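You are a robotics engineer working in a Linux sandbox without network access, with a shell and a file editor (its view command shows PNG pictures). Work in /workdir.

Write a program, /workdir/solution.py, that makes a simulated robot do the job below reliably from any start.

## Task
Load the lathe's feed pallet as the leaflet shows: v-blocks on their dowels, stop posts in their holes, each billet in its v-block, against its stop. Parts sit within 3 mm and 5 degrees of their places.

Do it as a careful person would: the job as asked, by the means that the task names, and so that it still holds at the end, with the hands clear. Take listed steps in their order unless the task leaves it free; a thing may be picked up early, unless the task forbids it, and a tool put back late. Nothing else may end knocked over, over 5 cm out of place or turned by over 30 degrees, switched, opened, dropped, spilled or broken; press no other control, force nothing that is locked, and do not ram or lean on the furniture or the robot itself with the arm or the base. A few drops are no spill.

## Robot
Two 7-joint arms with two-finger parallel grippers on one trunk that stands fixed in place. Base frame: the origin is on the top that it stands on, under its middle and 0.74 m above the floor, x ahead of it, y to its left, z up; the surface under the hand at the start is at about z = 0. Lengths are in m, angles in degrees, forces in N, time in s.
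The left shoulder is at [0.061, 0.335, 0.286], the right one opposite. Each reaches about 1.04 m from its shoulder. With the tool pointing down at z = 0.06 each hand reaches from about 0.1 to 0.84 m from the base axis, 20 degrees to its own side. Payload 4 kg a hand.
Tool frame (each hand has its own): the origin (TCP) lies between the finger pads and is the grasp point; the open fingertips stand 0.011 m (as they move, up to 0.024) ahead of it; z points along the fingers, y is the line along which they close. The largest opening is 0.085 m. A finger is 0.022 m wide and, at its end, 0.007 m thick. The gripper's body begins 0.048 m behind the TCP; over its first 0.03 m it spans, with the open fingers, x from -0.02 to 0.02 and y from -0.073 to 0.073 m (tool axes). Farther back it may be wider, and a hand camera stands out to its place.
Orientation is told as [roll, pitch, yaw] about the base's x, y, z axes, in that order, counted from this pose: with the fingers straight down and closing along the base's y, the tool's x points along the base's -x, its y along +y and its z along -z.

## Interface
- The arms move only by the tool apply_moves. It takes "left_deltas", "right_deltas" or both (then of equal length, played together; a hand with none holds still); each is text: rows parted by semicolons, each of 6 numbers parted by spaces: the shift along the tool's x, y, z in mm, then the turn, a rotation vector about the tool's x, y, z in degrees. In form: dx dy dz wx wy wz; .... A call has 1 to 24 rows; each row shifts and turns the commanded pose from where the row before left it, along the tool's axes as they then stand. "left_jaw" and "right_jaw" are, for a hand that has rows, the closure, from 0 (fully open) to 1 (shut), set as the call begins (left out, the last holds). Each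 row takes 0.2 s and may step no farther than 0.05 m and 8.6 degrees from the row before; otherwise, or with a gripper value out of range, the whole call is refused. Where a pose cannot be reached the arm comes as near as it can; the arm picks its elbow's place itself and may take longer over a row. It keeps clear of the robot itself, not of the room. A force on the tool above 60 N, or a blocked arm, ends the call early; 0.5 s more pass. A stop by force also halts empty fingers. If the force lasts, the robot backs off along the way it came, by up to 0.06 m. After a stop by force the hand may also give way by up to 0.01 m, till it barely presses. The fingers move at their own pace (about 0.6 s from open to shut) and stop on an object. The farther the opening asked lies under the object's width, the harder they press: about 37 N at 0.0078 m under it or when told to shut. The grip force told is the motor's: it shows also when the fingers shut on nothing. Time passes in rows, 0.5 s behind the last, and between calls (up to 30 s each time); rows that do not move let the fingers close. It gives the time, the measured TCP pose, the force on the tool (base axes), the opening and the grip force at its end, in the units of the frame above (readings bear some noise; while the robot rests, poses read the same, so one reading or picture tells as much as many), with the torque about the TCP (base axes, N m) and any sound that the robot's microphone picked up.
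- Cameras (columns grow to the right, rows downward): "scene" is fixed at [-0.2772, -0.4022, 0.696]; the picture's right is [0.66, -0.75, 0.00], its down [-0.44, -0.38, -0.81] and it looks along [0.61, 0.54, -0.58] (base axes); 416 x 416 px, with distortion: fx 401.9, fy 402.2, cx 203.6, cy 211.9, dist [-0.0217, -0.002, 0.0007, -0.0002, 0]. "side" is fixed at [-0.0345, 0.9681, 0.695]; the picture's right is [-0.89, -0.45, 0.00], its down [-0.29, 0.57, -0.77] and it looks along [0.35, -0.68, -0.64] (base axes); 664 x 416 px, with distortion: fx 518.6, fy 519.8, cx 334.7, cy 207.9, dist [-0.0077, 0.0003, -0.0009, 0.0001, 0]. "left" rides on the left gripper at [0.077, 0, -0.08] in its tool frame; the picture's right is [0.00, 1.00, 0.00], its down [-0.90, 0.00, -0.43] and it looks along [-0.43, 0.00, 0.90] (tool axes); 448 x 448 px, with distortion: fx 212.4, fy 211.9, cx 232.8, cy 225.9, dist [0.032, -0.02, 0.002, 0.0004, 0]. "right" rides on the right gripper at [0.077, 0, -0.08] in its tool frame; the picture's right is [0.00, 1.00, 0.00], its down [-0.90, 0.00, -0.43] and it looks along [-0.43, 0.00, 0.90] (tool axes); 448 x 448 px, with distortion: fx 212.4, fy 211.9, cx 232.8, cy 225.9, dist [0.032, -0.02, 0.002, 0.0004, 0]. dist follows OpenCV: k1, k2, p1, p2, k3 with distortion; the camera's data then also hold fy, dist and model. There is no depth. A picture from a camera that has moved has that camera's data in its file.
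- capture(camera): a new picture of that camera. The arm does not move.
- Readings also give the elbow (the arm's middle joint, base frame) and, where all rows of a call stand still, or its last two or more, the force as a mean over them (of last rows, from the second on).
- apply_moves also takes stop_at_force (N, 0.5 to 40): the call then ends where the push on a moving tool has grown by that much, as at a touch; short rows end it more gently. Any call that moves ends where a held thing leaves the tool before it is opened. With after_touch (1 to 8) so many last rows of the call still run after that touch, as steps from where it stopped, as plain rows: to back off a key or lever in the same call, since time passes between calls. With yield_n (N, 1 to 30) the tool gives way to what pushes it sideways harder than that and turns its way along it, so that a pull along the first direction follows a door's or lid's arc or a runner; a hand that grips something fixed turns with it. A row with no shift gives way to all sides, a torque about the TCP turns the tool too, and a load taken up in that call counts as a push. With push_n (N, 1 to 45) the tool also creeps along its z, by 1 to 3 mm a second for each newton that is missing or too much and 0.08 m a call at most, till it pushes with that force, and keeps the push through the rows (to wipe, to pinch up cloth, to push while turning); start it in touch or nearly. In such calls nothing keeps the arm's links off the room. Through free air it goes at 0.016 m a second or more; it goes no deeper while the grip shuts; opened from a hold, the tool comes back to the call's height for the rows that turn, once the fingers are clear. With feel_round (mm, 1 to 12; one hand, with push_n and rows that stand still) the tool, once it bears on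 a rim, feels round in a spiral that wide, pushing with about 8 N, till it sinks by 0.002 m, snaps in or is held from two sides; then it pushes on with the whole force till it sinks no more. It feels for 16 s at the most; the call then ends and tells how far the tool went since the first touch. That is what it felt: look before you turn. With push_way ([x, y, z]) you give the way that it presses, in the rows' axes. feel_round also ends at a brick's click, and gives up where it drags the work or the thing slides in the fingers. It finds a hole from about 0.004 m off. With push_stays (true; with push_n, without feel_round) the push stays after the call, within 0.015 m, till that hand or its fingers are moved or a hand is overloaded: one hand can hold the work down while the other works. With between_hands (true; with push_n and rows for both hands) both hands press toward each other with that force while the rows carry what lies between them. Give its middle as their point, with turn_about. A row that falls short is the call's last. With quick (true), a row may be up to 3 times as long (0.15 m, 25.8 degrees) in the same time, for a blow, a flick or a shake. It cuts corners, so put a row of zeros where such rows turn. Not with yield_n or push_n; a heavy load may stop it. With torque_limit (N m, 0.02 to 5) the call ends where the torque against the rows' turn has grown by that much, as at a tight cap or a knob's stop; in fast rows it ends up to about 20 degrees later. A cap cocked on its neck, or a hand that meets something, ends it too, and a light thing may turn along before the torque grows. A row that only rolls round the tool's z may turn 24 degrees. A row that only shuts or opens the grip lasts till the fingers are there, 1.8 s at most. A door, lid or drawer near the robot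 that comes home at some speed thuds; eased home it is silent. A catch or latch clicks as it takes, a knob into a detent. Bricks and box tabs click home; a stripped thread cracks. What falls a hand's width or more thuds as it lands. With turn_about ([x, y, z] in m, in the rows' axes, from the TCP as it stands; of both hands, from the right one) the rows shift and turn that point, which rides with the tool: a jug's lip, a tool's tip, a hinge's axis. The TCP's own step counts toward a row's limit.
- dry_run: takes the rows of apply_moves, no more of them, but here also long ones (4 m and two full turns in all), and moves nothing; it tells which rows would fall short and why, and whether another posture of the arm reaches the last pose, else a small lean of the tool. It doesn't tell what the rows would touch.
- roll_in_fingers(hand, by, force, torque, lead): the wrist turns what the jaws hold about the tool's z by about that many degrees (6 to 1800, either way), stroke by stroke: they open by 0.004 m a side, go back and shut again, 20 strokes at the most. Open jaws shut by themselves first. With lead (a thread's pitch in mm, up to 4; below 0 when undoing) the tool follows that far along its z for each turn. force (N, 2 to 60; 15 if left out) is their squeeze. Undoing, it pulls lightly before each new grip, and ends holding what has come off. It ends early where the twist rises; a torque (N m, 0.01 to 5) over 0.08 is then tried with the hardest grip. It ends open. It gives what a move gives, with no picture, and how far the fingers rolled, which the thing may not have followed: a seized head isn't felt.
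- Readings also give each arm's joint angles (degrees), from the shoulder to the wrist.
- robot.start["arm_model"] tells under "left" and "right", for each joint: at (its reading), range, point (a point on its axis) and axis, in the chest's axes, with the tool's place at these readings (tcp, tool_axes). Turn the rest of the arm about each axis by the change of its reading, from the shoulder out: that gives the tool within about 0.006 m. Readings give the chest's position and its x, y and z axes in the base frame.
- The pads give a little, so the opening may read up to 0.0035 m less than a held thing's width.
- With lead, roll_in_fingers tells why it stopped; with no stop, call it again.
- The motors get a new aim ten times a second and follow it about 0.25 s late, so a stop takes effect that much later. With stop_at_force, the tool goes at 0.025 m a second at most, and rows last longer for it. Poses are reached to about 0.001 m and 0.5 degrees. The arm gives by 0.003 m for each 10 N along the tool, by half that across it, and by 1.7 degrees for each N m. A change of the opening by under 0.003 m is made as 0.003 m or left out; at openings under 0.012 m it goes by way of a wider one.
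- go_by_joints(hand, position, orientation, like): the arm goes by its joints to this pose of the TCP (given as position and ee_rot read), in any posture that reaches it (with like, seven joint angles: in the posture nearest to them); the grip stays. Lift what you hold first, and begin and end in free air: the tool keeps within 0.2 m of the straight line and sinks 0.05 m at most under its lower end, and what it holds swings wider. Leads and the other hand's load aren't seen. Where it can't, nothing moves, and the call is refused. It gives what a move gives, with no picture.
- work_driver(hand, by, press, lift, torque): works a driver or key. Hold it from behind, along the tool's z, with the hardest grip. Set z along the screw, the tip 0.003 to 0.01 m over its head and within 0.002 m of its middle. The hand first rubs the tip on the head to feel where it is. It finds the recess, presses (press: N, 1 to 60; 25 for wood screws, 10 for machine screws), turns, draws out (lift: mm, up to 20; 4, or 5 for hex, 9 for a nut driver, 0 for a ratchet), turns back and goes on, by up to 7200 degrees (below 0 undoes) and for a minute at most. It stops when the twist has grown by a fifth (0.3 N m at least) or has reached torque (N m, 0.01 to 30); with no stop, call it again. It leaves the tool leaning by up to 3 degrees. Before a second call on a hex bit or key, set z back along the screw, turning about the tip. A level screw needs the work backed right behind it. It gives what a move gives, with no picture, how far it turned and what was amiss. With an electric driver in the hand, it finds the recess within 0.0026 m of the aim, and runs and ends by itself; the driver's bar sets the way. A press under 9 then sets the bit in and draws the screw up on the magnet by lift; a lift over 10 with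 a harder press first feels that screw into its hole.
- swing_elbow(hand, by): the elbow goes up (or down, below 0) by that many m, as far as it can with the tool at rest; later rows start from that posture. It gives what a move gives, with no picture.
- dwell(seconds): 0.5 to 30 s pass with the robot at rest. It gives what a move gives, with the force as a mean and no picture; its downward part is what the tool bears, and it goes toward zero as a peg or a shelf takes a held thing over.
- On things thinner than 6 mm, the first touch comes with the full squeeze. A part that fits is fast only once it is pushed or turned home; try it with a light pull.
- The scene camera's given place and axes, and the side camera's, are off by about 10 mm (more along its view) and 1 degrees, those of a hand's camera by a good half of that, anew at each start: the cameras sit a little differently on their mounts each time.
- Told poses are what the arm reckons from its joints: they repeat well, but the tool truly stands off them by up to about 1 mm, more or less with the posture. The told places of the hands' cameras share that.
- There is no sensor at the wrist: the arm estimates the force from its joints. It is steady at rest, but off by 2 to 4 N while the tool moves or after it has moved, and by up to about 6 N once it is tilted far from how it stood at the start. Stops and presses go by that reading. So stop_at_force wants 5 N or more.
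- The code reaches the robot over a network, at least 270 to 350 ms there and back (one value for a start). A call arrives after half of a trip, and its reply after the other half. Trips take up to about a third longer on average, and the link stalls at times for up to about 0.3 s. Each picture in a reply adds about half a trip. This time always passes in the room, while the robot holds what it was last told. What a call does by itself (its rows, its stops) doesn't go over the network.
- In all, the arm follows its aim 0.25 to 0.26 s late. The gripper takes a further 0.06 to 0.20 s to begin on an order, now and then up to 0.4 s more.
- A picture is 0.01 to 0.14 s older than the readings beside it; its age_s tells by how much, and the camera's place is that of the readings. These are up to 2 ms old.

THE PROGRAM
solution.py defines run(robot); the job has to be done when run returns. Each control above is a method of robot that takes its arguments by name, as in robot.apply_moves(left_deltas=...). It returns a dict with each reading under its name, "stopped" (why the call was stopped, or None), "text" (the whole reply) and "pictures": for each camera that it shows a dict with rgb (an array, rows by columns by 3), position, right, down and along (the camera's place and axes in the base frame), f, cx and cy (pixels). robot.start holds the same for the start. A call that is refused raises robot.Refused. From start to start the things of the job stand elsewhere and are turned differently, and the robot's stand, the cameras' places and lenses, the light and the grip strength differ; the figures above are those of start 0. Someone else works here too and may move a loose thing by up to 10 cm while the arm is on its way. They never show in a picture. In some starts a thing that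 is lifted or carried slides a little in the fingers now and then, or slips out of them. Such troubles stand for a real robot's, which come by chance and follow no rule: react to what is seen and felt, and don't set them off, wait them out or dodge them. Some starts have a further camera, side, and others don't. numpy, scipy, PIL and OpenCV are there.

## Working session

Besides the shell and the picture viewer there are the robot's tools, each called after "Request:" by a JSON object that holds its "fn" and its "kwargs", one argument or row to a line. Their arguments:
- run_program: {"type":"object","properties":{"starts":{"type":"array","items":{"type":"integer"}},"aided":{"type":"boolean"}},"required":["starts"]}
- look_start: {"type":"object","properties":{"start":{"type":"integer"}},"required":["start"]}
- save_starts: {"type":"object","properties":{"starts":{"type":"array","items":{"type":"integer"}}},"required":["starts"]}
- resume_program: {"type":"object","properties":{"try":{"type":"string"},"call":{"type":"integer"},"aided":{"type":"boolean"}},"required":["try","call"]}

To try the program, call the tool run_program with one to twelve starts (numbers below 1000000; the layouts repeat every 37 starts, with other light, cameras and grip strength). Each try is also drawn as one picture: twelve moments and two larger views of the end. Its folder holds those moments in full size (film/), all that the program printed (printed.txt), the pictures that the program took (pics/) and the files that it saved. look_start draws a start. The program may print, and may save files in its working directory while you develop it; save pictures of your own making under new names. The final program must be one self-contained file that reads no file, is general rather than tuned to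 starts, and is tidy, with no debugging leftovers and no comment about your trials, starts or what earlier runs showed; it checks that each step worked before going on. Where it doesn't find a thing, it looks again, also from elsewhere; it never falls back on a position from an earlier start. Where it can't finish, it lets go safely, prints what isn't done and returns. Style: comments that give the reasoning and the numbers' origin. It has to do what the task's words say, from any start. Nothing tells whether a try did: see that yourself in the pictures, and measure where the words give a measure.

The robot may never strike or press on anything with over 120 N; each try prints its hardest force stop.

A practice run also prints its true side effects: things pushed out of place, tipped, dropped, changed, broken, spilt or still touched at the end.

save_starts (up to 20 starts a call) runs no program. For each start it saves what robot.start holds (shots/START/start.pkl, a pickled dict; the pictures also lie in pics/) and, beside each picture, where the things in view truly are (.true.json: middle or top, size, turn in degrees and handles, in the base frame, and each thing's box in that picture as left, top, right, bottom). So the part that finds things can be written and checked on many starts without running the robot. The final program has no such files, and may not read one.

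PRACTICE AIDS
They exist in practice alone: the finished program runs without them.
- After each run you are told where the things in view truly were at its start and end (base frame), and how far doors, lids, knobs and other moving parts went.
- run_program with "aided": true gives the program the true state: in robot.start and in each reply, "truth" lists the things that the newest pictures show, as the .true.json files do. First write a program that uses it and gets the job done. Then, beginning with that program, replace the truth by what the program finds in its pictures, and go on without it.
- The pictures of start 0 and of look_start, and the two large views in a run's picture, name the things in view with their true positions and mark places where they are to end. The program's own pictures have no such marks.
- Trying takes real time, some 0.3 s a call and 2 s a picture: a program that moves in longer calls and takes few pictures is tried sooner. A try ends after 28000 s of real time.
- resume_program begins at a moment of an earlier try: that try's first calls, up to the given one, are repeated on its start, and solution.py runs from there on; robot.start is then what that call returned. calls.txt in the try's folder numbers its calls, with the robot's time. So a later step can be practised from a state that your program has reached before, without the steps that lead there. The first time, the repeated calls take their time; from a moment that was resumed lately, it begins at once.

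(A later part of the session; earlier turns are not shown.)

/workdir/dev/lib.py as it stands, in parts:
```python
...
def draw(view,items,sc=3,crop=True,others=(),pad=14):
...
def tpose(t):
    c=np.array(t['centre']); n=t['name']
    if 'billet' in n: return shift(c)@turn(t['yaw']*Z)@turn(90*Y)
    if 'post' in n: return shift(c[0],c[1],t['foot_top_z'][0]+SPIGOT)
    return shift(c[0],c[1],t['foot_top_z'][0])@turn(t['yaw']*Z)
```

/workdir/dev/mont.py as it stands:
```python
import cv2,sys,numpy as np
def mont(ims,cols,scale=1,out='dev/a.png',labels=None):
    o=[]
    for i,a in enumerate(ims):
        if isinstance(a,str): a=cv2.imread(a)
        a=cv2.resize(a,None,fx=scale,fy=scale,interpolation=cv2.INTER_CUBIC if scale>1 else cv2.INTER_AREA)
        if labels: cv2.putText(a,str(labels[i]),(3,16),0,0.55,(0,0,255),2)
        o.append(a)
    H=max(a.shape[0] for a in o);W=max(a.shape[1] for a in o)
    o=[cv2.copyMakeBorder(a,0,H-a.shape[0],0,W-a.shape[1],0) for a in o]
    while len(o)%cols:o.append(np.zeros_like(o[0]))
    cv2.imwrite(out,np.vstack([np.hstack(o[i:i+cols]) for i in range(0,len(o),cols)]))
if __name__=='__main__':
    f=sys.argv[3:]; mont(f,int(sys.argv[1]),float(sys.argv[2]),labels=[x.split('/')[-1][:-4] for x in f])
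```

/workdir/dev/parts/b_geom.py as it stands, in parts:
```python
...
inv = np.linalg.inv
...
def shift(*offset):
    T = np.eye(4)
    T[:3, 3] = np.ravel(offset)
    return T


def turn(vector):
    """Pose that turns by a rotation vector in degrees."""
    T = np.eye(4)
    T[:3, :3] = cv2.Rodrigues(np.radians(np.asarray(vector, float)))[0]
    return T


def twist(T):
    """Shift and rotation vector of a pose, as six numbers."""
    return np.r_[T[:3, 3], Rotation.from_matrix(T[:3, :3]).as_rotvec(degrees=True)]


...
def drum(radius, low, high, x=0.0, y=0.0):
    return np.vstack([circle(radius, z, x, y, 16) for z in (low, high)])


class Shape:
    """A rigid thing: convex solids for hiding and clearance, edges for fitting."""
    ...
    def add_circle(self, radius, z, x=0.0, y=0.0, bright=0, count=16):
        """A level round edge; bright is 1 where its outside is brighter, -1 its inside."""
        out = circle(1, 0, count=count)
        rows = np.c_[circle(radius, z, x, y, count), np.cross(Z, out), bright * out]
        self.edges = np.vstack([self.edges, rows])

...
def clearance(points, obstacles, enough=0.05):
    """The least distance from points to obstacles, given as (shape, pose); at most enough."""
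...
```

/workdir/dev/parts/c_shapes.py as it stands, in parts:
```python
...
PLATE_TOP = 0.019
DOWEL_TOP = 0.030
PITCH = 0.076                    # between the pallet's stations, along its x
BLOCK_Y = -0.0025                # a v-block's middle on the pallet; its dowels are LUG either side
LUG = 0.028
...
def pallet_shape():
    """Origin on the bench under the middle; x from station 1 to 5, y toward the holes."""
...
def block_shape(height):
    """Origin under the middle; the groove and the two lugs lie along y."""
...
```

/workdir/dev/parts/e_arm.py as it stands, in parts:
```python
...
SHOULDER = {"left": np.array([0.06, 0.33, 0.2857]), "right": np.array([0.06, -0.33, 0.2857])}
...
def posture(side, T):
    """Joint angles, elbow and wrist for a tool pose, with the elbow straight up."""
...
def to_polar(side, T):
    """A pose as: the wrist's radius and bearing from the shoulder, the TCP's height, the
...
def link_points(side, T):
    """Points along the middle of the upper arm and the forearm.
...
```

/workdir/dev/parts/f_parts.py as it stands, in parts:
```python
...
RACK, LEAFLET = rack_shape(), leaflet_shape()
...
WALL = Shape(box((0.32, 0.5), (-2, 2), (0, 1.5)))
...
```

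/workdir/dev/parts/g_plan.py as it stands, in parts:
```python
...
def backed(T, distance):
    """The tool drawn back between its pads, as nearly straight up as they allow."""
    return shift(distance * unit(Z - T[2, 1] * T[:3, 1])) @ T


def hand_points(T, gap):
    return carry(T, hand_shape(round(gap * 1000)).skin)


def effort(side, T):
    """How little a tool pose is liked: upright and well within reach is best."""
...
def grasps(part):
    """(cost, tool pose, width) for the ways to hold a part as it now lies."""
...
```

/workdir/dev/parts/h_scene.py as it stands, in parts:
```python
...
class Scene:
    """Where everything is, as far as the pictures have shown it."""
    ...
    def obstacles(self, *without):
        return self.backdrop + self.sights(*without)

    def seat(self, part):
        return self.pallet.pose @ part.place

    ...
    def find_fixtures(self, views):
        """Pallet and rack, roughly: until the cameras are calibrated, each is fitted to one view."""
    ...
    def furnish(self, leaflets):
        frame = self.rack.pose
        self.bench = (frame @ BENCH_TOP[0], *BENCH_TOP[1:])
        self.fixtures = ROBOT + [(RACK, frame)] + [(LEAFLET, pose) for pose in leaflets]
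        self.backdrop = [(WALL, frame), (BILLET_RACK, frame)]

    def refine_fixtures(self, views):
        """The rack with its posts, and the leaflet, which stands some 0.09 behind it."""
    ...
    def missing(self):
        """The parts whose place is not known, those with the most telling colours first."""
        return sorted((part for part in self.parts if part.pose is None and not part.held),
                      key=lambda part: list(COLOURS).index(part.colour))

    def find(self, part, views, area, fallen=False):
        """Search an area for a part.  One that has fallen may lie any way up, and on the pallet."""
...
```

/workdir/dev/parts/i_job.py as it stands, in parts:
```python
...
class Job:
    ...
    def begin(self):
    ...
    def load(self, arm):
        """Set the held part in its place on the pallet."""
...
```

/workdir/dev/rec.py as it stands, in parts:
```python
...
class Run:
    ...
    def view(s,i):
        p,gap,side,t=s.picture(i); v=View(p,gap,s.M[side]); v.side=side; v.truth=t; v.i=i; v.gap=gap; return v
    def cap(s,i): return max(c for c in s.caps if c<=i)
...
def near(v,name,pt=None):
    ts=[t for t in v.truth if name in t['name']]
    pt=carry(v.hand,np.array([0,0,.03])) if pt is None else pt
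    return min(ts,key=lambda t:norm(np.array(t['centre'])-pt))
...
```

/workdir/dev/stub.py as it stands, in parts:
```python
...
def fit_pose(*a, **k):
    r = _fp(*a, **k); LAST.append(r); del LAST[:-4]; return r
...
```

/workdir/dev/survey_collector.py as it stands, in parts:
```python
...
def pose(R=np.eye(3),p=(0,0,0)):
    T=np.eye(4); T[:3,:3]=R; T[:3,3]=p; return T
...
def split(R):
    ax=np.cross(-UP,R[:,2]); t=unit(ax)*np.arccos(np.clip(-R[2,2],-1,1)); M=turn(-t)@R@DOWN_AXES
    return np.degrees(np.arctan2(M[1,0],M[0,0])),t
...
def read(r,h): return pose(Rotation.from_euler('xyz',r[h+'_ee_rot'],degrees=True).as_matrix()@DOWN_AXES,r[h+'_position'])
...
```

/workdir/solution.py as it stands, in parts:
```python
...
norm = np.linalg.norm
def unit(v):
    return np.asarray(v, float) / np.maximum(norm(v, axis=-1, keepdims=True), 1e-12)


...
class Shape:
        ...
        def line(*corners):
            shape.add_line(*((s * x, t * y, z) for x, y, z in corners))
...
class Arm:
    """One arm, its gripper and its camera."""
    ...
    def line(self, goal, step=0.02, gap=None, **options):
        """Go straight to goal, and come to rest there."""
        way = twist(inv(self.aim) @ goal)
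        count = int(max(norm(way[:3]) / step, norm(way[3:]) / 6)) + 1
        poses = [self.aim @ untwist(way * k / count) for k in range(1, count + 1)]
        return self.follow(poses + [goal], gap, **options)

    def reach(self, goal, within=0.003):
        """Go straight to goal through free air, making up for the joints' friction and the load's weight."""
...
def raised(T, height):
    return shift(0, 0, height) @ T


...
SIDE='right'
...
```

Request:
{"fn": "resume_program", "kwargs": {
  "try": "012_start5",
  "call": 89,
  "aided": true
}}

```text
start 5: the program ran to its end; ended at 340 s after 93 calls; force stops 0; side effects: fp block4 is still touched; picture: runs/013_start5/film.png
truly, at the start (base frame, m): pallet plate middle [0.537, 0.153, 0.015], turned -95.0 degrees; blue v-block middle [0.827, -0.104, 0.017], turned 150.0 degrees; stop post middle [0.638, -0.115, 0.038], turned 180.0 degrees; aluminium billet middle [0.24, -0.03, 0.034], turned -180.0 degrees; green v-block middle [0.968, 0.094, 0.013], turned -102.0 degrees; stop post middle [0.594, -0.115, 0.038], turned 180.0 degrees; copper billet middle [0.376, -0.14, 0.014], turned 152.0 degrees; red v-block middle [0.889, -0.245, 0.016], turned -14.0 degrees; stop post middle [0.55, -0.115, 0.038], turned 180.0 degrees; nylon billet middle [0.187, 0.122, 0.02], turned 86.0 degrees; yellow v-block middle [0.713, 0.064, 0.014], turned 107.0 degrees; stop post middle [0.506, -0.115, 0.038], turned 180.0 degrees; steel billet middle [0.143, -0.153, 0.016], turned 159.0 degrees; white v-block middle [0.726, -0.05, 0.012], turned -34.0 degrees; stop post middle [0.462, -0.115, 0.038], turned -180.0 degrees; brass billet middle [0.176, 0.029, 0.019], turned -175.0 degrees
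truly, at the end (base frame, m): pallet plate middle [0.537, 0.153, 0.015], turned -95.0 degrees; blue v-block middle [0.827, -0.104, 0.017], turned 150.0 degrees; stop post middle [0.638, -0.115, 0.038], turned 180.0 degrees; aluminium billet middle [0.24, -0.03, 0.034], turned -180.0 degrees; green v-block middle [0.968, 0.094, 0.013], turned -102.0 degrees; stop post middle [0.594, -0.115, 0.038], turned 180.0 degrees; copper billet middle [0.376, -0.14, 0.014], turned 152.0 degrees; red v-block middle [0.889, -0.245, 0.016], turned -14.0 degrees; stop post middle [0.55, -0.115, 0.038], turned 180.0 degrees; nylon billet middle [0.187, 0.122, 0.02], turned 86.0 degrees; yellow v-block middle [0.528, 0.078, 0.033], turned -94.0 degrees; stop post middle [0.506, -0.115, 0.038], turned 180.0 degrees; steel billet middle [0.143, -0.153, 0.016], turned 159.0 degrees; white v-block middle [0.52, 0.002, 0.045], turned -95.0 degrees; stop post middle [0.462, -0.115, 0.038], turned -180.0 degrees; brass billet middle [0.176, 0.029, 0.019], turned -175.0 degrees
{'across': array([-0.09, -1.  , -0.  ]), 'along': array([ 1.  , -0.09,  0.  ])}
across 0 from 0.0 0.0 to 0.0 -0.4 z -4.5 [-0. -1. -0.] True
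across 0.5 from 1.0 -0.2 to 0.2 -0.5 z -4.4 [-1. -1. -0.] True
across -0.5 from -0.8 0.2 to 0.2 -0.1 z -4.2 [-2. -2.  0.] True
across 1 from 1.0 -0.1 to 0.7 -0.7 z -9.4 [-1. -0. -0.] False
across -1 from -2.0 0.5 to -0.8 -0.2 z -3.7 [-0. -2.  0.] True
across 1.5 from 1.6 0.3 to 0.7 -0.4 z -9.0 [-2. -0. -1.] False
across -1.5 from -1.4 -0.1 to -0.8 -0.6 z -4.2 [-1. -2.  2.] True
across 2 from 2.3 -0.1 to 1.1 -1.3 z -8.9 [-2.  1. -1.] False
across -2 from -2.6 0.2 to -1.4 0.1 z -3.1 [-0. -2.  0.] True
along 0 from -0.8 -0.1 to 0.1 -0.7 z -4.8 [-2. -2.  1.] True
along 0.5 from 0.2 0.3 to 0.0 -0.1 z -4.0 [-1. -2.  0.] True
along -0.5 from 0.9 -1.1 to -0.1 -0.9 z -8.4 [-1. -4. -0.] False
along 1 from -0.3 0.6 to -0.1 0.2 z -3.8 [-1. -1.  0.] True
along -1 from -0.2 -1.1 to 0.3 -1.4 z -8.6 [-1.  0. -0.] False
along 1.5 from 0.0 1.8 to -0.0 0.3 z -3.8 [-0.  0. -0.] True
along -1.5 from 0.2 -1.6 to 0.0 -1.2 z -9.3 [-0. -2.  0.] False
along 2 from 0.1 2.1 to -0.2 2.5 z -2.5 [-0. -0.  1.] True
along -2 from 0.0 -1.6 to 0.4 -1.8 z -9.1 [ 2. -2.  0.] False
```

```bash
cd /workdir; cat dev/lib.py | head -70
```

```text
import glob,pickle,sys,json,time
sys.path.insert(0,'/workdir/dev')
from mont import mont
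for _f in sorted(glob.glob('/workdir/dev/parts/*.py')): exec(compile(open(_f).read(),_f,'exec'))
def draw(view,items,sc=3,crop=True,others=(),pad=14):
    im=cv2.resize(view.rgb[...,::-1].clip(0,255).astype(np.uint8),None,fx=sc,fy=sc,interpolation=cv2.INTER_CUBIC); alls=[]
    for shape,T in items:
        eye=carry(inv(T),view.eye[:3,3]); e=shape.outline(eye)[:,:3] if len(shape.edges) else shape.skin
        e=e[~shape.hides(eye,e,-0.0005)]; p=carry(T,e)
        if len(shape.edges): p=p[view.sees(p,others)]
        uv=view.project(p); alls.append(uv)
        for u,v in (uv+.5)*sc-.5:
            if abs(u)<9999 and abs(v)<9999: cv2.circle(im,(int(round(u)),int(round(v))),1,(255,0,255),-1)
    if crop:
        uv=np.vstack(alls)
        if len(uv):
            a=np.clip(uv.min(0)-pad,0,440).astype(int)*sc; b=np.clip(uv.max(0)+pad,8,448).astype(int)*sc; im=im[a[1]:b[1],a[0]:b[0]]
    return im
def truth(s):
    T={}
    for f in glob.glob(f'/workdir/shots/{s}/pics/*.true.json'):
        for t in json.load(open(f))['things']: T[(t['name'],tuple(t['centre']))]=t
    return list(T.values())
def tpose(t):
    c=np.array(t['centre']); n=t['name']
    if 'billet' in n: return shift(c)@turn(t['yaw']*Z)@turn(90*Y)
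    if 'post' in n: return shift(c[0],c[1],t['foot_top_z'][0]+SPIGOT)
    return shift(c[0],c[1],t['foot_top_z'][0])@turn(t['yaw']*Z)
```

```bash
cd /workdir; cat > /tmp/t.py <<'EOF'
exec(open('/workdir/dev/rec.py').read())
R=Run('012_start5')
P=pallet_shape(); B=block_shape(.025)
ims=[]
for i in (85,94):
    v=R.view(R.cap(i)); t=near(v,'pallet'); T=shift(*t['centre'][:2],0)@turn(t['yaw']*Z)
    tb=near(v,'white'); Tb=tpose(tb)
    Tb,sb=fit_pose([v],B,Tb,(.002,.002,.001,1,1,2))
    T,s=fit_pose([v],P,T,(0.003,0.003,0.001,0,0,.7),[(B,Tb)])
    print(i,s,sb,twist(inv(T@shift(.152,BLOCK_Y,PLATE_TOP))@Tb)*[1e3,1e3,1e3,1,1,1])
    D=Shape(drum(.003,0,.01))
    for x in PITCH*np.arange(-2,3):
        for y in (BLOCK_Y-LUG,BLOCK_Y+LUG): D.add_circle(.003,DOWEL_TOP,x,y,count=8)
    im=draw(v,[(P,T),(B,Tb),(D,T)],sc=4,crop=False,others=[])
    cv2.imwrite(f'/workdir/dev/{"a" if i==85 else "b"}.png',im[300:1450,350:1500])
EOF
python3 /tmp/t.py
```

```text
85 0.7790889006392727 0.7571745595803006 [-1.22 -1.16 18.22 -0.14 -0.12 -0.5 ]
94 0.8678477025438427 0.7537552453233974 [ 0.14 -0.29 -0.38 -0.36 -0.33 -0.03]
```

View /workdir/dev/b.png

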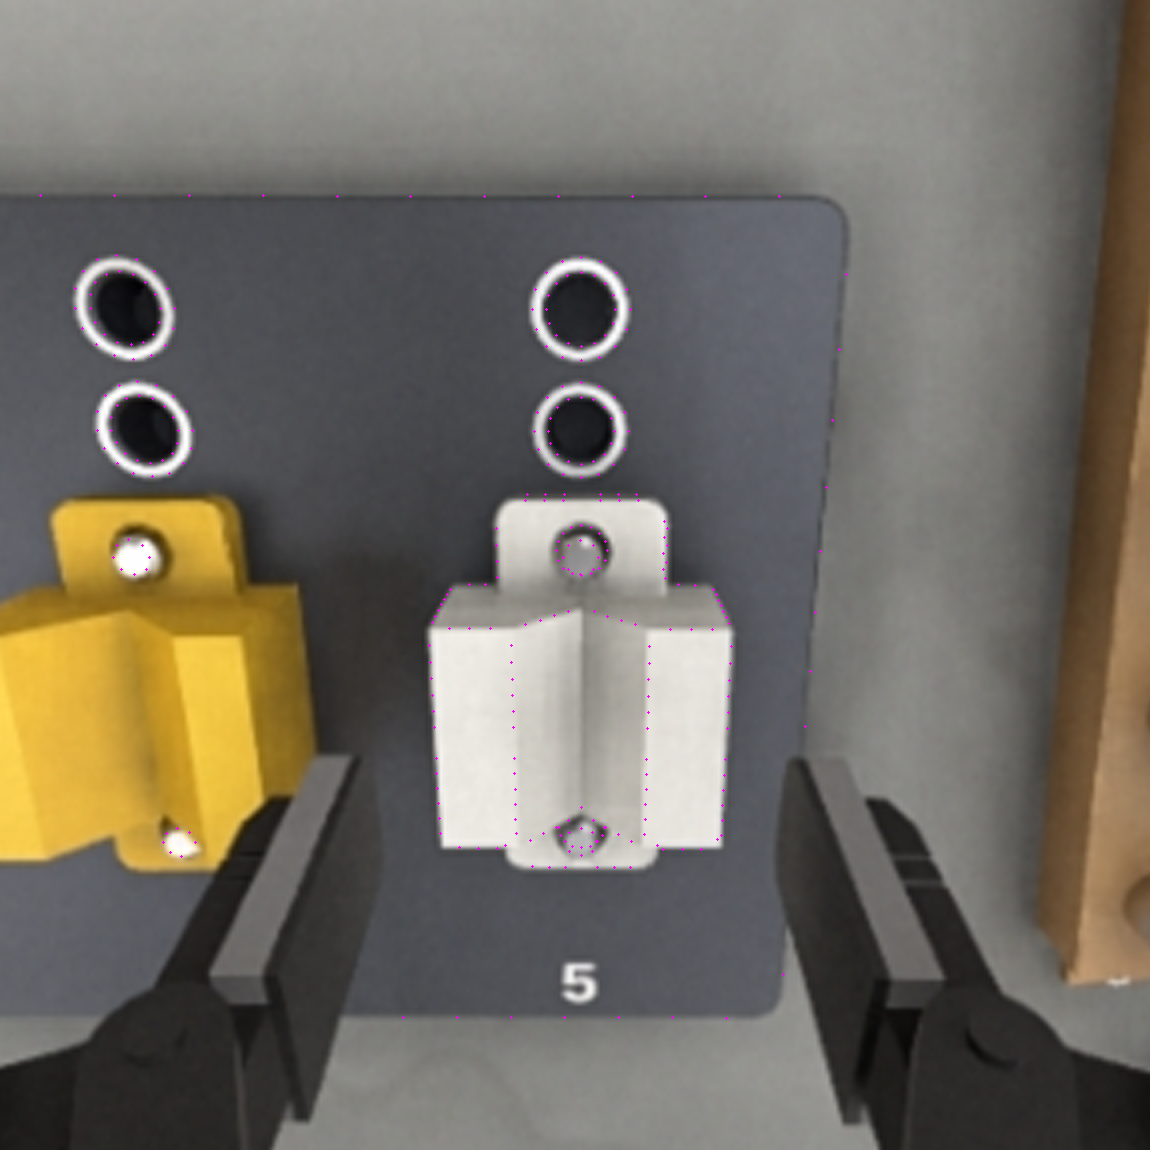

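```bash
cd /workdir; cat > dev/x_capture.py <<'EOF'

def run(robot):
    arm = Arm(robot, SIDE); home = arm.pose.copy()
    ax = {'across': unit(home[:3, 1] * (1, 1, 0)), 'along': unit(np.cross(Z, home[:3, 1]))}
    def where():
        p = arm.pose[:3, 3] - home[:3, 3]
        return '(%.1f %.1f %.1f)' % (*(1000 * p @ ax[k] for k in ax), p[2] * 1000) + str(arm.force.round(0)) + ('S' if arm.stopped else '')
    for mode, (a, b, yaw) in itertools.product(MODES, OFFS):
        start = shift((ax['across'] * a + ax['along'] * b) / 1000) @ home
        start[:3, :3] = turn(yaw * Z)[:3, :3] @ start[:3, :3]
        arm.reach(start, 0.0004)
        out = [mode, a, b, yaw, where()]
        for k in range(6):
            arm.aim = arm.pose
            goal = raised(arm.pose, home[2, 3] - DEPTH - arm.pose[2, 3])
            if mode == 'yield':
                arm.line(goal, 0.002, yield_n=4, stop_at_force=20)
            else:
                arm.line(goal, 0.003, stop_at_force=mode)
            out.append(where())
            if arm.pose[2, 3] < home[2, 3] - DEPTH + 0.002: break
        t = [t for t in robot.capture(camera=SIDE)['truth'] if NAME in t['name']]
        t = min(t, key=lambda t: norm(t['centre'] - arm.pose[:3, 3]))
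        print(*out, 'tilt', t['tilt'], t['foot_top_z'])
        arm.aim = arm.pose
        arm.line(raised(arm.pose, home[2, 3] - arm.pose[2, 3]), 0.004)
EOF
(cat dev/parts/*.py; echo "SIDE='right';NAME='white';DEPTH=.011;MODES=(8,14,20,'yield');OFFS=[(-1.3,-1,0),(.6,1,0),(2.6,-1,0),(.6,-3,0),(-.5,0,2)]"; cat dev/x_capture.py) > solution.py
```

```text
(no output)
```

Request:
{"fn": "resume_program", "kwargs": {
  "try": "012_start5",
  "call": 89,
  "aided": true
}}

```text
start 5: the program ran to its end; ended at 411 s after 149 calls; force stops 0; side effects: fp block4 is still touched; picture: runs/014_start5/film.png
truly, at the start (base frame, m): pallet plate middle [0.537, 0.153, 0.015], turned -95.0 degrees; blue v-block middle [0.827, -0.104, 0.017], turned 150.0 degrees; stop post middle [0.638, -0.115, 0.038], turned 180.0 degrees; aluminium billet middle [0.24, -0.03, 0.034], turned -180.0 degrees; green v-block middle [0.968, 0.094, 0.013], turned -102.0 degrees; stop post middle [0.594, -0.115, 0.038], turned 180.0 degrees; copper billet middle [0.376, -0.14, 0.014], turned 152.0 degrees; red v-block middle [0.889, -0.245, 0.016], turned -14.0 degrees; stop post middle [0.55, -0.115, 0.038], turned 180.0 degrees; nylon billet middle [0.187, 0.122, 0.02], turned 86.0 degrees; yellow v-block middle [0.713, 0.064, 0.014], turned 107.0 degrees; stop post middle [0.506, -0.115, 0.038], turned 180.0 degrees; steel billet middle [0.143, -0.153, 0.016], turned 159.0 degrees; white v-block middle [0.726, -0.05, 0.012], turned -34.0 degrees; stop post middle [0.462, -0.115, 0.038], turned -180.0 degrees; brass billet middle [0.176, 0.029, 0.019], turned -175.0 degrees
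truly, at the end (base frame, m): pallet plate middle [0.537, 0.153, 0.015], turned -95.0 degrees; blue v-block middle [0.827, -0.104, 0.017], turned 150.0 degrees; stop post middle [0.638, -0.115, 0.038], turned 180.0 degrees; aluminium billet middle [0.24, -0.03, 0.034], turned -180.0 degrees; green v-block middle [0.968, 0.094, 0.013], turned -102.0 degrees; stop post middle [0.594, -0.115, 0.038], turned 180.0 degrees; copper billet middle [0.376, -0.14, 0.014], turned 152.0 degrees; red v-block middle [0.889, -0.245, 0.016], turned -14.0 degrees; stop post middle [0.55, -0.115, 0.038], turned 180.0 degrees; nylon billet middle [0.187, 0.122, 0.02], turned 86.0 degrees; yellow v-block middle [0.528, 0.078, 0.033], turned -94.0 degrees; stop post middle [0.506, -0.115, 0.038], turned 180.0 degrees; steel billet middle [0.143, -0.153, 0.016], turned 159.0 degrees; white v-block middle [0.521, 0.003, 0.048], turned -93.0 degrees; stop post middle [0.462, -0.115, 0.038], turned -180.0 degrees; brass billet middle [0.176, 0.029, 0.019], turned -175.0 degrees
.0)[-0. -1. -1.] (-0.0 -1.0 -4.6)[-1. -2.  1.]S (-0.1 -0.9 -4.4)[-2. -2.  1.]S (0.1 -0.9 -5.1)[-2. -2.  0.]S (0.3 -0.7 -10.1)[-1. -2.  0.] tilt 0 [0.022, 0.047]
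8 0.6 1 0 (0.5 1.4 -0.8)[-1. -0. -1.] (0.5 0.4 -4.0)[-5. -2.  1.]S (0.5 0.4 -3.9)[-3. -2.  0.]S (0.2 -0.3 -4.4)[-3. -2. -0.]S (0.2 -0.3 -4.4)[-2. -2. -0.]S (0.2 -0.7 -5.2)[-2. -2. -1.]S (0.2 -0.8 -10.1)[-1. -2.  1.] tilt 0 [0.022, 0.047]
8 2.6 -1 0 (2.7 -0.4 0.0)[-0. -1. -0.] (1.0 -1.3 -10.7)[0. 3. 1.] tilt 0 [0.022, 0.047]
8 0.6 -3 0 (1.4 -2.9 -0.2)[-1. -2. -0.] (0.7 -1.5 -11.0)[2. 1. 0.] tilt 0 [0.021, 0.046]
8 -0.5 0 2 (-0.4 0.2 0.3)[-1. -1. -0.] (-0.2 0.1 -3.1)[-2. -2.  1.]S (-0.2 -0.1 -3.4)[-2. -2.  1.]S (-0.1 -0.4 -4.0)[-2. -2.  1.]S (0.0 -0.5 -4.1)[-2. -2.  1.]S (0.1 -0.6 -4.2)[-2. -2.  1.]S (0.2 -0.8 -4.4)[-2. -2.  1.]S tilt 1 [0.028, 0.053]
14 -1.3 -1 0 (-1.5 -0.3 -0.1)[-1. -0.  0.] (-0.8 -0.5 -4.1)[-1. -2.  0.]S (-0.9 -0.5 -4.2)[-5. -5. 12.] (-0.7 -0.6 -4.5)[-9. -7. 22.] (-0.1 0.2 -17.1)[-2. -2.  1.]S tilt 0 [0.019, 0.044]
14 0.6 1 0 (0.8 1.0 0.3)[-1. -1. -2.] (0.8 0.4 -11.7)[-3. -1.  1.] tilt 0 [0.024, 0.049]
14 2.6 -1 0 (2.3 -1.0 -0.7)[-0. -1. -0.] (1.0 -0.7 -9.9)[1. 1. 0.] tilt 0 [0.026, 0.051]
14 0.6 -3 0 (0.9 -3.2 -0.2)[-1.  0. -2.] (0.6 -1.1 -11.3)[ 2. -1. -1.] tilt 1 [0.024, 0.05]
14 -0.5 0 2 (-0.2 0.2 0.1)[-1.  0. -0.] (0.1 0.3 -8.0)[-1. -2.  5.] (-0.0 0.3 -8.1)[-4. -4. 12.] (0.1 -0.2 -9.1)[-6. -5. 14.] tilt 2 [0.026, 0.053]
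20 -1.3 -1 0 (-1.5 -1.2 0.0)[-1. -1. -1.] (-0.4 -0.5 -7.7)[-0. -3.  4.] (0.1 -0.6 -13.9)[-0. -3. -0.] tilt 1 [0.021, 0.048]
20 0.6 1 0 (0.4 0.9 0.3)[-0. -1. -0.] (0.5 0.2 -11.1)[-2. -0. -0.] tilt 1 [0.025, 0.051]
20 2.6 -1 0 (3.3 -0.0 -0.6)[ 0. -1. -1.] (1.2 -0.4 -9.2)[1. 3. 3.] tilt 1 [0.026, 0.053]
20 0.6 -3 0 (0.5 -2.5 -0.4)[ 0. -1.  0.] (0.1 -3.0 -6.0)[-2. -1.  8.] (0.6 -0.7 -14.8)[ 2. -1.  0.] tilt 1 [0.021, 0.047]
20 -0.5 0 2 (-0.5 0.1 0.3)[-1. -1. -0.] (-0.3 0.2 -8.0)[-2. -2.  5.] (0.0 0.0 -8.6)[-4. -3. 10.] (0.1 -0.1 -9.0)[-6. -5. 15.] (0.3 -0.1 -10.1)[-7. -6. 15.] tilt 4 [0.024, 0.053]
yield -1.3 -1 0 (-1.6 -1.2 0.1)[-1. -2. -1.] (0.5 -0.8 -10.4)[ 1. -3. -2.] tilt 4 [0.025, 0.054]
yield 0.6 1 0 (-0.1 1.4 0.2)[-1. -1. -0.] (0.9 -0.0 -9.9)[-2. -1. -0.] tilt 4 [0.024, 0.054]
yield 2.6 -1 0 (2.7 -1.5 -0.9)[-1. -1.  0.] (1.3 -0.9 -10.5)[2. 1. 2.] tilt 4 [0.023, 0.054]
yield 0.6 -3 0 (0.8 -2.9 0.2)[ 0. -2.  0.] (1.0 -0.8 -10.4)[ 3. -2.  1.] tilt 4 [0.024, 0.053]
yield -0.5 0 2 (-0.1 0.6 -0.2)[ 0. -0.  0.] (-0.0 0.1 -10.0)[-1. -3.  4.] tilt 4 [0.024, 0.054]
```

```bash
cd /workdir; python3 - <<'EOF'
s=open('dev/x_capture.py').read()
s=s.replace("""            if mode == 'yield':
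                arm.line(goal, 0.002, yield_n=4, stop_at_force=20)""","""            if isinstance(mode, tuple):
                arm.line(goal, mode[2], yield_n=mode[0], stop_at_force=mode[1])""")
s=s.replace("t['foot_top_z'])","round(1000 * (t['foot_top_z'][0] - arm.pose[2, 3]), 1))")
open('dev/x_capture.py','w').write(s)
EOF
(cat dev/parts/*.py; echo "SIDE='right';NAME='white';DEPTH=.011;MODES=((2,10,.0015),(4,12,.0015),(3,12,.003));OFFS=[(-1.3,-1,0),(.6,1.3,0),(2.9,-1,0),(.6,-3.3,0),(-.5,0,2)]"; cat dev/x_capture.py) > solution.py
```

```text
(no output)
```

Request:
{"fn": "resume_program", "kwargs": {
  "try": "012_start5",
  "call": 89,
  "aided": true
}}

```text
start 5: the program ran to its end; ended at 359 s after 101 calls; force stops 0; side effects: fp block4 is still touched; picture: runs/015_start5/film.png
truly, at the start (base frame, m): pallet plate middle [0.537, 0.153, 0.015], turned -95.0 degrees; blue v-block middle [0.827, -0.104, 0.017], turned 150.0 degrees; stop post middle [0.638, -0.115, 0.038], turned 180.0 degrees; aluminium billet middle [0.24, -0.03, 0.034], turned -180.0 degrees; green v-block middle [0.968, 0.094, 0.013], turned -102.0 degrees; stop post middle [0.594, -0.115, 0.038], turned 180.0 degrees; copper billet middle [0.376, -0.14, 0.014], turned 152.0 degrees; red v-block middle [0.889, -0.245, 0.016], turned -14.0 degrees; stop post middle [0.55, -0.115, 0.038], turned 180.0 degrees; nylon billet middle [0.187, 0.122, 0.02], turned 86.0 degrees; yellow v-block middle [0.713, 0.064, 0.014], turned 107.0 degrees; stop post middle [0.506, -0.115, 0.038], turned 180.0 degrees; steel billet middle [0.143, -0.153, 0.016], turned 159.0 degrees; white v-block middle [0.726, -0.05, 0.012], turned -34.0 degrees; stop post middle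 [0.462, -0.115, 0.038], turned -180.0 degrees; brass billet middle [0.176, 0.029, 0.019], turned -175.0 degrees
truly, at the end (base frame, m): pallet plate middle [0.537, 0.153, 0.015], turned -95.0 degrees; blue v-block middle [0.827, -0.104, 0.017], turned 150.0 degrees; stop post middle [0.638, -0.115, 0.038], turned 180.0 degrees; aluminium billet middle [0.24, -0.03, 0.034], turned -180.0 degrees; green v-block middle [0.968, 0.094, 0.013], turned -102.0 degrees; stop post middle [0.594, -0.115, 0.038], turned 180.0 degrees; copper billet middle [0.376, -0.14, 0.014], turned 152.0 degrees; red v-block middle [0.889, -0.245, 0.016], turned -14.0 degrees; stop post middle [0.55, -0.115, 0.038], turned 180.0 degrees; nylon billet middle [0.187, 0.122, 0.02], turned 86.0 degrees; yellow v-block middle [0.528, 0.078, 0.033], turned -94.0 degrees; stop post middle [0.506, -0.115, 0.038], turned 180.0 degrees; steel billet middle [0.143, -0.153, 0.016], turned 159.0 degrees; white v-block middle [0.521, 0.001, 0.044], turned -93.0 degrees; stop post middle [0.462, -0.115, 0.038], turned -180.0 degrees; brass billet middle [0.176, 0.029, 0.019], turned -175.0 degrees
(2, 10, 0.0015) -1.3 -1 0 (-1.2 -0.8 0.0)[-0. -1. -1.] (-0.1 -0.8 -4.5)[-1. -3.  1.]S (-0.2 -0.8 -4.4)[-1. -2.  0.]S (0.2 -1.0 -11.2)[ 0. -1. -0.] tilt 0 -26.7
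(2, 10, 0.0015) 0.6 1.3 0 (0.3 0.6 -0.1)[-1. -1. -0.] (0.9 -0.3 -9.8)[-1. -0. -1.] tilt 1 -27.1
(2, 10, 0.0015) 2.9 -1 0 (3.1 -1.1 -0.1)[-1. -1.  0.] (1.1 -1.3 -10.6)[-0.  1.  2.] tilt 1 -26.3
(2, 10, 0.0015) 0.6 -3.3 0 (0.6 -3.7 0.8)[-0. -1. -1.] (0.9 -1.6 -12.2)[ 2. -1. -0.] tilt 0 -26.7
(2, 10, 0.0015) -0.5 0 2 (-0.4 -0.3 0.1)[-1. -1. -0.] (0.6 -0.8 -4.5)[-2. -1.  0.]S (0.5 -1.1 -4.6)[-2. -1.  1.]S (0.5 -1.0 -4.7)[-2. -1.  1.]S (0.6 -1.1 -5.0)[-2. -1.  1.]S (0.5 -1.3 -10.7)[-1. -0.  1.] tilt 1 -27.2
(4, 12, 0.0015) -1.3 -1 0 (-1.4 -1.0 0.0)[-1. -1.  0.] (-0.2 -0.8 -4.5)[-2. -1.  1.]S (0.6 -1.9 -9.3)[-1. -1.  0.] tilt 0 -25.6
(4, 12, 0.0015) 0.6 1.3 0 (-0.3 1.2 0.6)[ 0. -1. -0.] (-0.4 0.3 -3.7)[-0. -2.  0.]S (0.0 -0.4 -4.6)[-3. -3.  6.] (0.9 -0.9 -12.9)[-1. -1. -0.] tilt 0 -26.0
(4, 12, 0.0015) 2.9 -1 0 (3.6 -1.0 0.3)[-1. -2. -0.] (1.3 -1.0 -10.6)[-1.  2.  2.] tilt 1 -26.3
(4, 12, 0.0015) 0.6 -3.3 0 (0.6 -3.4 -0.1)[-0. -1. -1.] (0.7 -1.8 -10.9)[ 3. -2.  1.] tilt 1 -26.0
(4, 12, 0.0015) -0.5 0 2 (-0.6 -0.2 0.0)[-1. -0.  0.] (-0.4 -0.3 -3.9)[-1. -1.  1.]S (-0.2 -0.7 -4.3)[-3. -2.  7.] (0.1 -1.0 -4.6)[-4. -2. 14.] (0.5 -1.1 -13.8)[-2. -2.  8.] tilt 1 -26.1
(3, 12, 0.003) -1.3 -1 0 (-1.1 -0.9 -0.2)[-1. -1. -0.] (0.1 -1.2 -8.1)[ 0. -2. -0.] (0.2 -1.2 -11.6)[ 0. -1. -0.] tilt 0 -26.3
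(3, 12, 0.003) 0.6 1.3 0 (1.0 1.2 0.2)[-0. -1. -0.] (0.1 -0.2 -4.8)[-0. -1. -0.]S (0.7 -0.6 -8.9)[ 0.  1. -1.] (0.7 -0.6 -10.6)[ 0.  0. -0.] tilt 0 -26.3
(3, 12, 0.003) 2.9 -1 0 (2.9 -1.1 0.2)[-0.  0. -1.] (1.0 -1.2 -11.4)[1. 2. 0.] tilt 0 -25.5
(3, 12, 0.003) 0.6 -3.3 0 (1.0 -3.3 0.0)[-0. -1. -0.] (0.3 -1.6 -10.2)[ 5.  1. -0.] tilt 1 -25.7
(3, 12, 0.003) -0.5 0 2 (-0.4 0.1 -0.4)[-1. -2. -0.] (-0.2 -0.3 -4.7)[-1. -2.  1.]S (-0.0 -0.7 -5.1)[-2. -2.  7.] (0.2 -1.0 -5.5)[-4. -2. 12.] (0.3 -1.3 -14.6)[-2. -0.  5.] tilt 0 -25.3
```

```bash
cd /workdir; sed -n '222,230p' runs/012_start2/calls.txt; (cat dev/parts/*.py; echo "SIDE='right';NAME='post';DEPTH=.012;MODES=((2,10,.0015),);OFFS=[(0,0,0),(-1.5,0,0),(1.5,0,0),(0,1.5,0),(0,-1.5,0),(-2.5,0,0),(2.5,0,0),(0,2.5,0),(0,-2.5,0)]"; cat dev/x_capture.py) > solution.py; python3 - <<'EOF'
exec(open('/workdir/dev/rec.py').read())
R=Run('012_start2')
for i in range(222,231):
    n,k,r=R.C[i-1]; print(i,n,r.get('right_position'),r.get('right_ee_rot'),r.get('right_ft_force'),[ (t['centre'],t['tilt']) for t in r.get('truth') or [] if 'post' in t['name'] and t['centre'][2]>.04])
EOF
```

```text
222 494.3 s apply_moves
223 494.6 s capture
224 496.4 s apply_moves
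225 497.6 s apply_moves
226 498.9 s apply_moves
227 500.2 s apply_moves
228 502.0 s apply_moves
229 511.0 s apply_moves
230 512.9 s apply_moves
222 apply_moves [0.2857, 0.2159, 0.0923] [-0.2, -0.4, 127.7] [0.6, 0.2, -0.4] [([0.286, 0.216, 0.06], 1)]
223 capture None None None [([0.286, 0.216, 0.06], 1)]
224 apply_moves [0.286, 0.2167, 0.0875] [-0.2, -0.4, 128.2] [1.3, 0.3, 0.4] [([0.286, 0.217, 0.055], 1)]
225 apply_moves [0.2866, 0.2155, 0.0874] [-0.3, -0.4, 128.2] [0.5, 1.9, -0.5] [([0.287, 0.216, 0.055], 1)]
226 apply_moves [0.2862, 0.2164, 0.0882] [-0.2, -0.9, 127.7] [1.1, 0.9, -1.9] [([0.286, 0.217, 0.056], 1)]
227 apply_moves [0.2858, 0.2162, 0.0874] [-0.3, -0.4, 127.7] [-0.2, 0.0, -0.7] [([0.286, 0.217, 0.055], 1)]
228 apply_moves [0.2855, 0.2162, 0.0811] [-0.2, -0.3, 127.7] [-0.2, 0.6, -0.4] [([0.286, 0.216, 0.049], 0)]
229 apply_moves [0.2809, 0.2179, 0.0714] [-2.0, 0.0, 127.3] [1.6, 0.4, -0.1] []
230 apply_moves [0.2806, 0.217, 0.071] [-2.0, 0.0, 127.3] [3.1, -0.6, 1.3] []
```

Request:
{"fn": "resume_program", "kwargs": {
  "try": "012_start2",
  "call": 227,
  "aided": true
}}

```text
start 2: the program ran to its end; ended at 602 s after 64 calls; force stops 0; side effects: fp stop3 is still touched; picture: runs/016_start2/film.png
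truly, at the start (base frame, m): pallet plate middle [0.251, 0.134, 0.015], turned -82.0 degrees; blue v-block middle [0.422, 0.42, 0.017], turned -164.0 degrees; stop post middle [0.415, 0.238, 0.038], turned -90.0 degrees; aluminium billet middle [0.33, -0.16, 0.034], turned -90.0 degrees; green v-block middle [0.195, 0.527, 0.013], turned 27.0 degrees; stop post middle [0.415, 0.194, 0.038], turned -90.0 degrees; copper billet middle [0.392, -0.16, 0.024], turned -90.0 degrees; red v-block middle [0.346, 0.634, 0.016], turned 73.0 degrees; stop post middle [0.415, 0.15, 0.038], turned -90.0 degrees; nylon billet middle [0.206, -0.16, 0.031], turned -90.0 degrees; yellow v-block middle [0.304, 0.405, 0.014], turned 15.0 degrees; stop post middle [0.415, 0.106, 0.038], turned -90.0 degrees; steel billet middle [0.399, -0.037, 0.016], turned -99.0 degrees; white v-block middle [0.44, 0.319, 0.012], turned -53.0 degrees; stop post middle [0.415, 0.062, 0.038], turned -90.0 degrees; brass billet middle [0.268, -0.16, 0.022], turned -90.0 degrees
truly, at the end (base frame, m): pallet plate middle [0.251, 0.135, 0.015], turned -82.0 degrees; blue v-block middle [0.227, 0.284, 0.036], turned -82.0 degrees; stop post middle [0.415, 0.238, 0.038], turned -90.0 degrees; aluminium billet middle [0.33, -0.16, 0.034], turned -90.0 degrees; green v-block middle [0.238, 0.209, 0.032], turned -82.0 degrees; stop post middle [0.415, 0.194, 0.038], turned -90.0 degrees; copper billet middle [0.392, -0.16, 0.024], turned -90.0 degrees; red v-block middle [0.247, 0.134, 0.035], turned 98.0 degrees; stop post middle [0.415, 0.15, 0.038], turned -90.0 degrees; nylon billet middle [0.206, -0.16, 0.031], turned -90.0 degrees; yellow v-block middle [0.259, 0.059, 0.033], turned 98.0 degrees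; stop post middle [0.285, 0.218, 0.055], turned -83.0 degrees; steel billet middle [0.399, -0.037, 0.016], turned -99.0 degrees; white v-block middle [0.269, -0.016, 0.031], turned 98.0 degrees; stop post middle [0.294, 0.295, 0.039], turned 98.0 degrees; brass billet middle [0.268, -0.16, 0.022], turned -90.0 degrees
(2, 10, 0.0015) 0 0 0 (0.0 0.0 0.0)[-0.  0. -1.] (0.0 0.5 -12.6)[1. 0. 1.] tilt 1 -64.6
(2, 10, 0.0015) -1.5 0 0 (-2.2 -0.3 -0.4)[ 2. -0. -2.] (-1.9 0.2 -3.3)[ 2. -0.  1.]S (-2.1 -0.1 -3.3)[2. 0. 2.]S (-2.1 -0.1 -3.4)[1. 1. 2.]S (-2.0 -0.2 -3.4)[0. 2. 1.]S (-2.2 -0.4 -3.3)[ 0.  1. -0.]S (-2.4 -0.4 -3.3)[0. 1. 0.]S tilt 1 -64.9
(2, 10, 0.0015) 1.5 0 0 (1.5 -0.0 -0.1)[ 1.  2. -2.] (1.4 0.2 -11.5)[ 2.  1. -0.] tilt 1 -64.7
(2, 10, 0.0015) 0 1.5 0 (-0.3 0.7 0.1)[ 1.  1. -1.] (-0.5 0.3 -10.8)[-1.  1.  1.] tilt 1 -65.4
(2, 10, 0.0015) 0 -1.5 0 (-0.2 -1.5 -0.3)[ 2. -0.  0.] (0.2 -1.7 -5.6)[-0. -1. -1.]S (0.5 -1.4 -10.1)[ 0.  1. -1.] tilt 1 -65.1
(2, 10, 0.0015) -2.5 0 0 (-2.2 0.2 0.2)[ 2.  0. -2.] (-2.3 0.1 -3.4)[1. 1. 0.]S (-2.7 -0.2 -3.4)[1. 1. 1.]S (-2.7 -0.2 -3.4)[2. 1. 0.]S (-2.7 -0.2 -3.4)[1. 1. 1.]S (-2.7 -0.2 -3.4)[ 2. -1.  0.]S (-2.7 -0.3 -3.4)[ 2. -1.  0.]S tilt 1 -64.8
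(2, 10, 0.0015) 2.5 0 0 (1.8 0.4 0.6)[ 1.  0. -1.] (1.3 0.4 -12.8)[ 2.  1. -1.] tilt 0 -64.4
(2, 10, 0.0015) 0 2.5 0 (0.0 3.0 0.6)[ 2.  2. -0.] (0.3 2.5 -3.3)[2. 1. 0.]S (-0.1 2.1 -3.7)[ 1.  0. -0.]S (-0.2 1.7 -3.7)[ 2. -0. -0.]S (-0.6 1.2 -3.5)[ 1. -0.  1.]S (-1.0 0.9 -3.5)[1. 1. 1.]S (-1.2 0.7 -3.3)[1. 1. 1.]S tilt 2 -64.9
(2, 10, 0.0015) 0 -2.5 0 (0.2 -2.8 0.0)[1. 1. 0.] (0.3 -2.2 -11.1)[ 0. -0.  0.] tilt 2 -65.1
```

```bash
cd /workdir; cat dev/t_plan.py; cat >> dev/rec.py <<'EOF'
def scene_of(R):
    """Scene as begin() would have it, from the recorded views."""
    f=R.d+'/scene.pkl'; S=Scene()
    if not glob.glob(f):
        n=int([l for l in R.log if ' mount ' in l][-1].split()[0])
        V=[R.view(i) for i in R.caps if i<=n]
        assert S.find_fixtures(V[:8])
        S.pallet.pose=max((fit_pose(V[8:],S.pallet.shape,S.pallet.pose@turn(a*Z),(.005,.005,.001,0,0,1)) for a in (0,180)),key=lambda r:r[1])[0]
        S.refine_fixtures(V)
        for p in S.missing(): S.find(p,V,S.bench)
        pickle.dump((S.pallet.pose,S.rack.pose,[T for s,T in S.fixtures if s is LEAFLET],[p.pose for p in S.parts]),open(f,'wb'))
    S.pallet.pose,S.rack.pose,L,P=pickle.load(open(f,'rb')); S.furnish(L)
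    for p,T in zip(S.parts,P): p.pose=T
    return S
EOF
cat > /tmp/t.py <<'EOF'
exec(open('/workdir/dev/rec.py').read())
R=Run('012_start5'); S=scene_of(R)
print([T[:3,3] for s,T in S.fixtures if s is LEAFLET], S.rack.pose)
for k in (0,3,4): S.parts[k].pose=S.seat(S.parts[k])
red=S.parts[2]; obs=S.obstacles(red)
opts=sorted([(c+effort(s,T),s,T,w) for c,T,w in grasps(red) for s in SHOULDER],key=lambda o:o[0])
names={id(WALL):'wall',id(LEAFLET):'leaflet'}
for c,s,T,w in opts[:25]:
    if c==np.inf: break
    L=link_points(s,T); H=np.vstack([hand_points(backed(T,h),w+.007) for h in (0,.012,.03,.06)])
    print('%.1f'%c,s,w,to_polar(s,T),posture(s,T)[0].round(0),'links',[(names[id(o[0])],round(clearance(L,[o],.2),3)) for o in obs if id(o[0]) in names],'hand',round(clearance(H,obs,.05),3))
EOF
python3 /tmp/t.py
```

```text
exec(open('/workdir/dev/lib.py').read())
def world(s):
    T=truth(s); pallet=Thing('pallet','pallet',pallet_shape(),[]); parts=make_parts(); posts=[t for t in T if 'post' in t['name']]
    P=np.array([t['centre'] for t in posts]); c=P.mean(0)*[1,1,0]
    for th in (pallet,*parts):
        th.pose=tpose(posts.pop() if isinstance(th,Post) else [t for t in T if th.name[:6] in t['name']][0])
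        if th is not pallet: th.pose=th.normal(th.pose)
    F=shift(c)@turn((0 if np.ptp(P[:,0])<.05 else -90)*Z)
    fix=ROBOT+[(rack_shape(),F),(WALL,F),(BILLET_RACK,F),(leaflet_shape(),F@shift(.075,.05,0))]
    return pallet,parts,fix
if __name__=='__main__':
  for s in (map(int,sys.argv[1:]) if len(sys.argv)>1 else range(37)):
    pallet,parts,fix=world(s); out=[]; t0=time.time()
    for p in parts:
        obs=fix+[(t.shape,t.pose) for t in (pallet,*parts) if t is not p]
        b=best_move(p,[(0,pallet.pose@p.place)],obs,lambda s,T:0)
        out.append('%s%.1f'%(b[1][0].upper(),b[0]) if len(b)>1 else '--'+p.name[:4]+'--'); p.pose=pallet.pose@p.place
    print(s,' '.join(out),'%.0fs'%(time.time()-t0),flush=True)
[array([ 0.63, -0.2 ,  0.  ])] [[-0.    1.    0.    0.55]
 [-1.   -0.    0.   -0.12]
 [ 0.    0.    1.    0.  ]
 [ 0.    0.    0.    1.  ]]
3.7 right 0.04 [  0.71   9.66   0.03 -10.17 -22.84 156.  ] [ 10.  74.   0.  32.  13.  51. -30.] links [('wall', np.float64(0.138)), ('leaflet', np.float64(0.107))] hand -0.025
3.7 right 0.04 [  0.71   9.66   0.03 -10.17 -22.84 336.  ] [ 10.  74.   0.  32.  13.  51. 150.] links [('wall', np.float64(0.108)), ('leaflet', np.float64(0.066))] hand -0.026
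4.4 right 0.04 [  0.66  11.32   0.03 -15.16 -31.55 154.34] [ 11.  68.   0.  52.  29.  31. -47.] links [('wall', np.float64(0.145)), ('leaflet', np.float64(0.129))] hand -0.033
4.4 right 0.04 [  0.66  11.32   0.03 -15.16 -31.55 334.34] [ 11.  68.   0.  52.  29.  31. 133.] links [('wall', np.float64(0.086)), ('leaflet', np.float64(0.067))] hand -0.031
5.9 right 0.04 [  0.71   9.55   0.04 -10.13 -22.86 156.11] [ 10.  74.   0.  31.  12.  53. -30.] links [('wall', np.float64(0.138)), ('leaflet', np.float64(0.106))] hand -0.023
5.9 right 0.04 [  0.71   9.55   0.04 -10.13 -22.86 336.11] [ 10.  74.   0.  31.  12.  53. 150.] links [('wall', np.float64(0.11)), ('leaflet', np.float64(0.068))] hand -0.023
6.2 right 0.04 [  0.69  10.2    0.04 -10.38 -22.74 155.46] [ 10.  70.   0.  40.  14.  48. -32.] links [('wall', np.float64(0.139)), ('leaflet', np.float64(0.117))] hand -0.032
6.3 right 0.04 [  0.66  11.25   0.04 -15.12 -31.57 154.41] [ 11.  68.   0.  51.  28.  32. -46.] links [('wall', np.float64(0.145)), ('leaflet', np.float64(0.129))] hand -0.031
6.3 right 0.04 [  0.66  11.25   0.04 -15.12 -31.57 334.41] [ 11.  68.   0.  51.  28.  32. 134.] links [('wall', np.float64(0.087)), ('leaflet', np.float64(0.067))] hand -0.028
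6.4 right 0.04 [  0.69  10.2    0.04 -10.38 -22.74 335.46] [ 10.  70.   0.  40.  14.  48. 148.] links [('wall', np.float64(0.099)), ('leaflet', np.float64(0.066))] hand -0.032
6.7 right 0.04 [  0.63  12.98   0.03 -20.66 -39.98 152.68] [ 13.  67.   0.  64.  68.  21. -87.] links [('wall', np.float64(0.155)), ('leaflet', np.float64(0.137))] hand -0.04
6.7 right 0.04 [  0.63  12.98   0.03 -20.66 -39.98 332.68] [13. 67.  0. 64. 68. 21. 93.] links [('wall', np.float64(0.098)), ('leaflet', np.float64(0.076))] hand -0.035
7.4 right 0.04 [  0.68  10.73   0.04 -14.83 -31.7  154.93] [ 11.  70.   0.  46.  26.  34. -43.] links [('wall', np.float64(0.143)), ('leaflet', np.float64(0.122))] hand -0.025
7.4 right 0.04 [  0.65  11.93   0.04 -15.49 -31.38 153.73] [ 12.  66.   0.  57.  31.  29. -50.] links [('wall', np.float64(0.147)), ('leaflet', np.float64(0.138))] hand -0.034
7.4 right 0.04 [  0.65  11.93   0.04 -15.49 -31.38 333.73] [ 12.  66.   0.  57.  31.  29. 130.] links [('wall', np.float64(0.082)), ('leaflet', np.float64(0.07))] hand -0.034
7.5 right 0.04 [  0.68  10.73   0.04 -14.83 -31.7  334.93] [ 11.  70.   0.  46.  26.  34. 137.] links [('wall', np.float64(0.092)), ('leaflet', np.float64(0.064))] hand -0.025
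8.1 right 0.04 [  0.59  14.53   0.03 -26.56 -48.16 151.13] [  15.   68.    0.   72.  113.   25. -133.] links [('wall', np.float64(0.161)), ('leaflet', np.float64(0.122))] hand -0.046
8.1 right 0.04 [  0.59  14.53   0.03 -26.56 -48.16 331.13] [ 15.  68.   0.  72. 113.  25.  47.] links [('wall', np.float64(0.119)), ('leaflet', np.float64(0.097))] hand -0.042
8.3 right 0.04 [  0.69  10.09   0.04 -10.34 -22.76 155.57] [ 10.  71.   0.  38.  13.  49. -31.] links [('wall', np.float64(0.139)), ('leaflet', np.float64(0.116))] hand -0.03
8.4 right 0.04 [  0.63  12.98   0.04 -20.66 -39.98 152.68] [ 13.  66.   0.  64.  67.  21. -86.] links [('wall', np.float64(0.155)), ('leaflet', np.float64(0.139))] hand -0.037
8.4 right 0.04 [  0.63  12.98   0.04 -20.66 -39.98 332.68] [13. 66.  0. 64. 67. 21. 94.] links [('wall', np.float64(0.097)), ('leaflet', np.float64(0.077))] hand -0.035
8.5 right 0.04 [  0.69  10.09   0.04 -10.34 -22.76 335.57] [ 10.  71.   0.  38.  13.  49. 149.] links [('wall', np.float64(0.101)), ('leaflet', np.float64(0.068))] hand -0.03
9.3 right 0.04 [  0.65  11.86   0.04 -15.45 -31.4  153.8 ] [ 12.  65.   0.  56.  31.  30. -49.] links [('wall', np.float64(0.147)), ('leaflet', np.float64(0.138))] hand -0.032
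9.3 right 0.04 [  0.65  11.86   0.04 -15.45 -31.4  333.8 ] [ 12.  65.   0.  56.  31.  30. 131.] links [('wall', np.float64(0.082)), ('leaflet', np.float64(0.071))] hand -0.032
9.3 right 0.04 [  0.68  10.67   0.04 -14.8  -31.72 154.99] [ 11.  70.   0.  45.  25.  35. -42.] links [('wall', np.float64(0.142)), ('leaflet', np.float64(0.122))] hand -0.023
```

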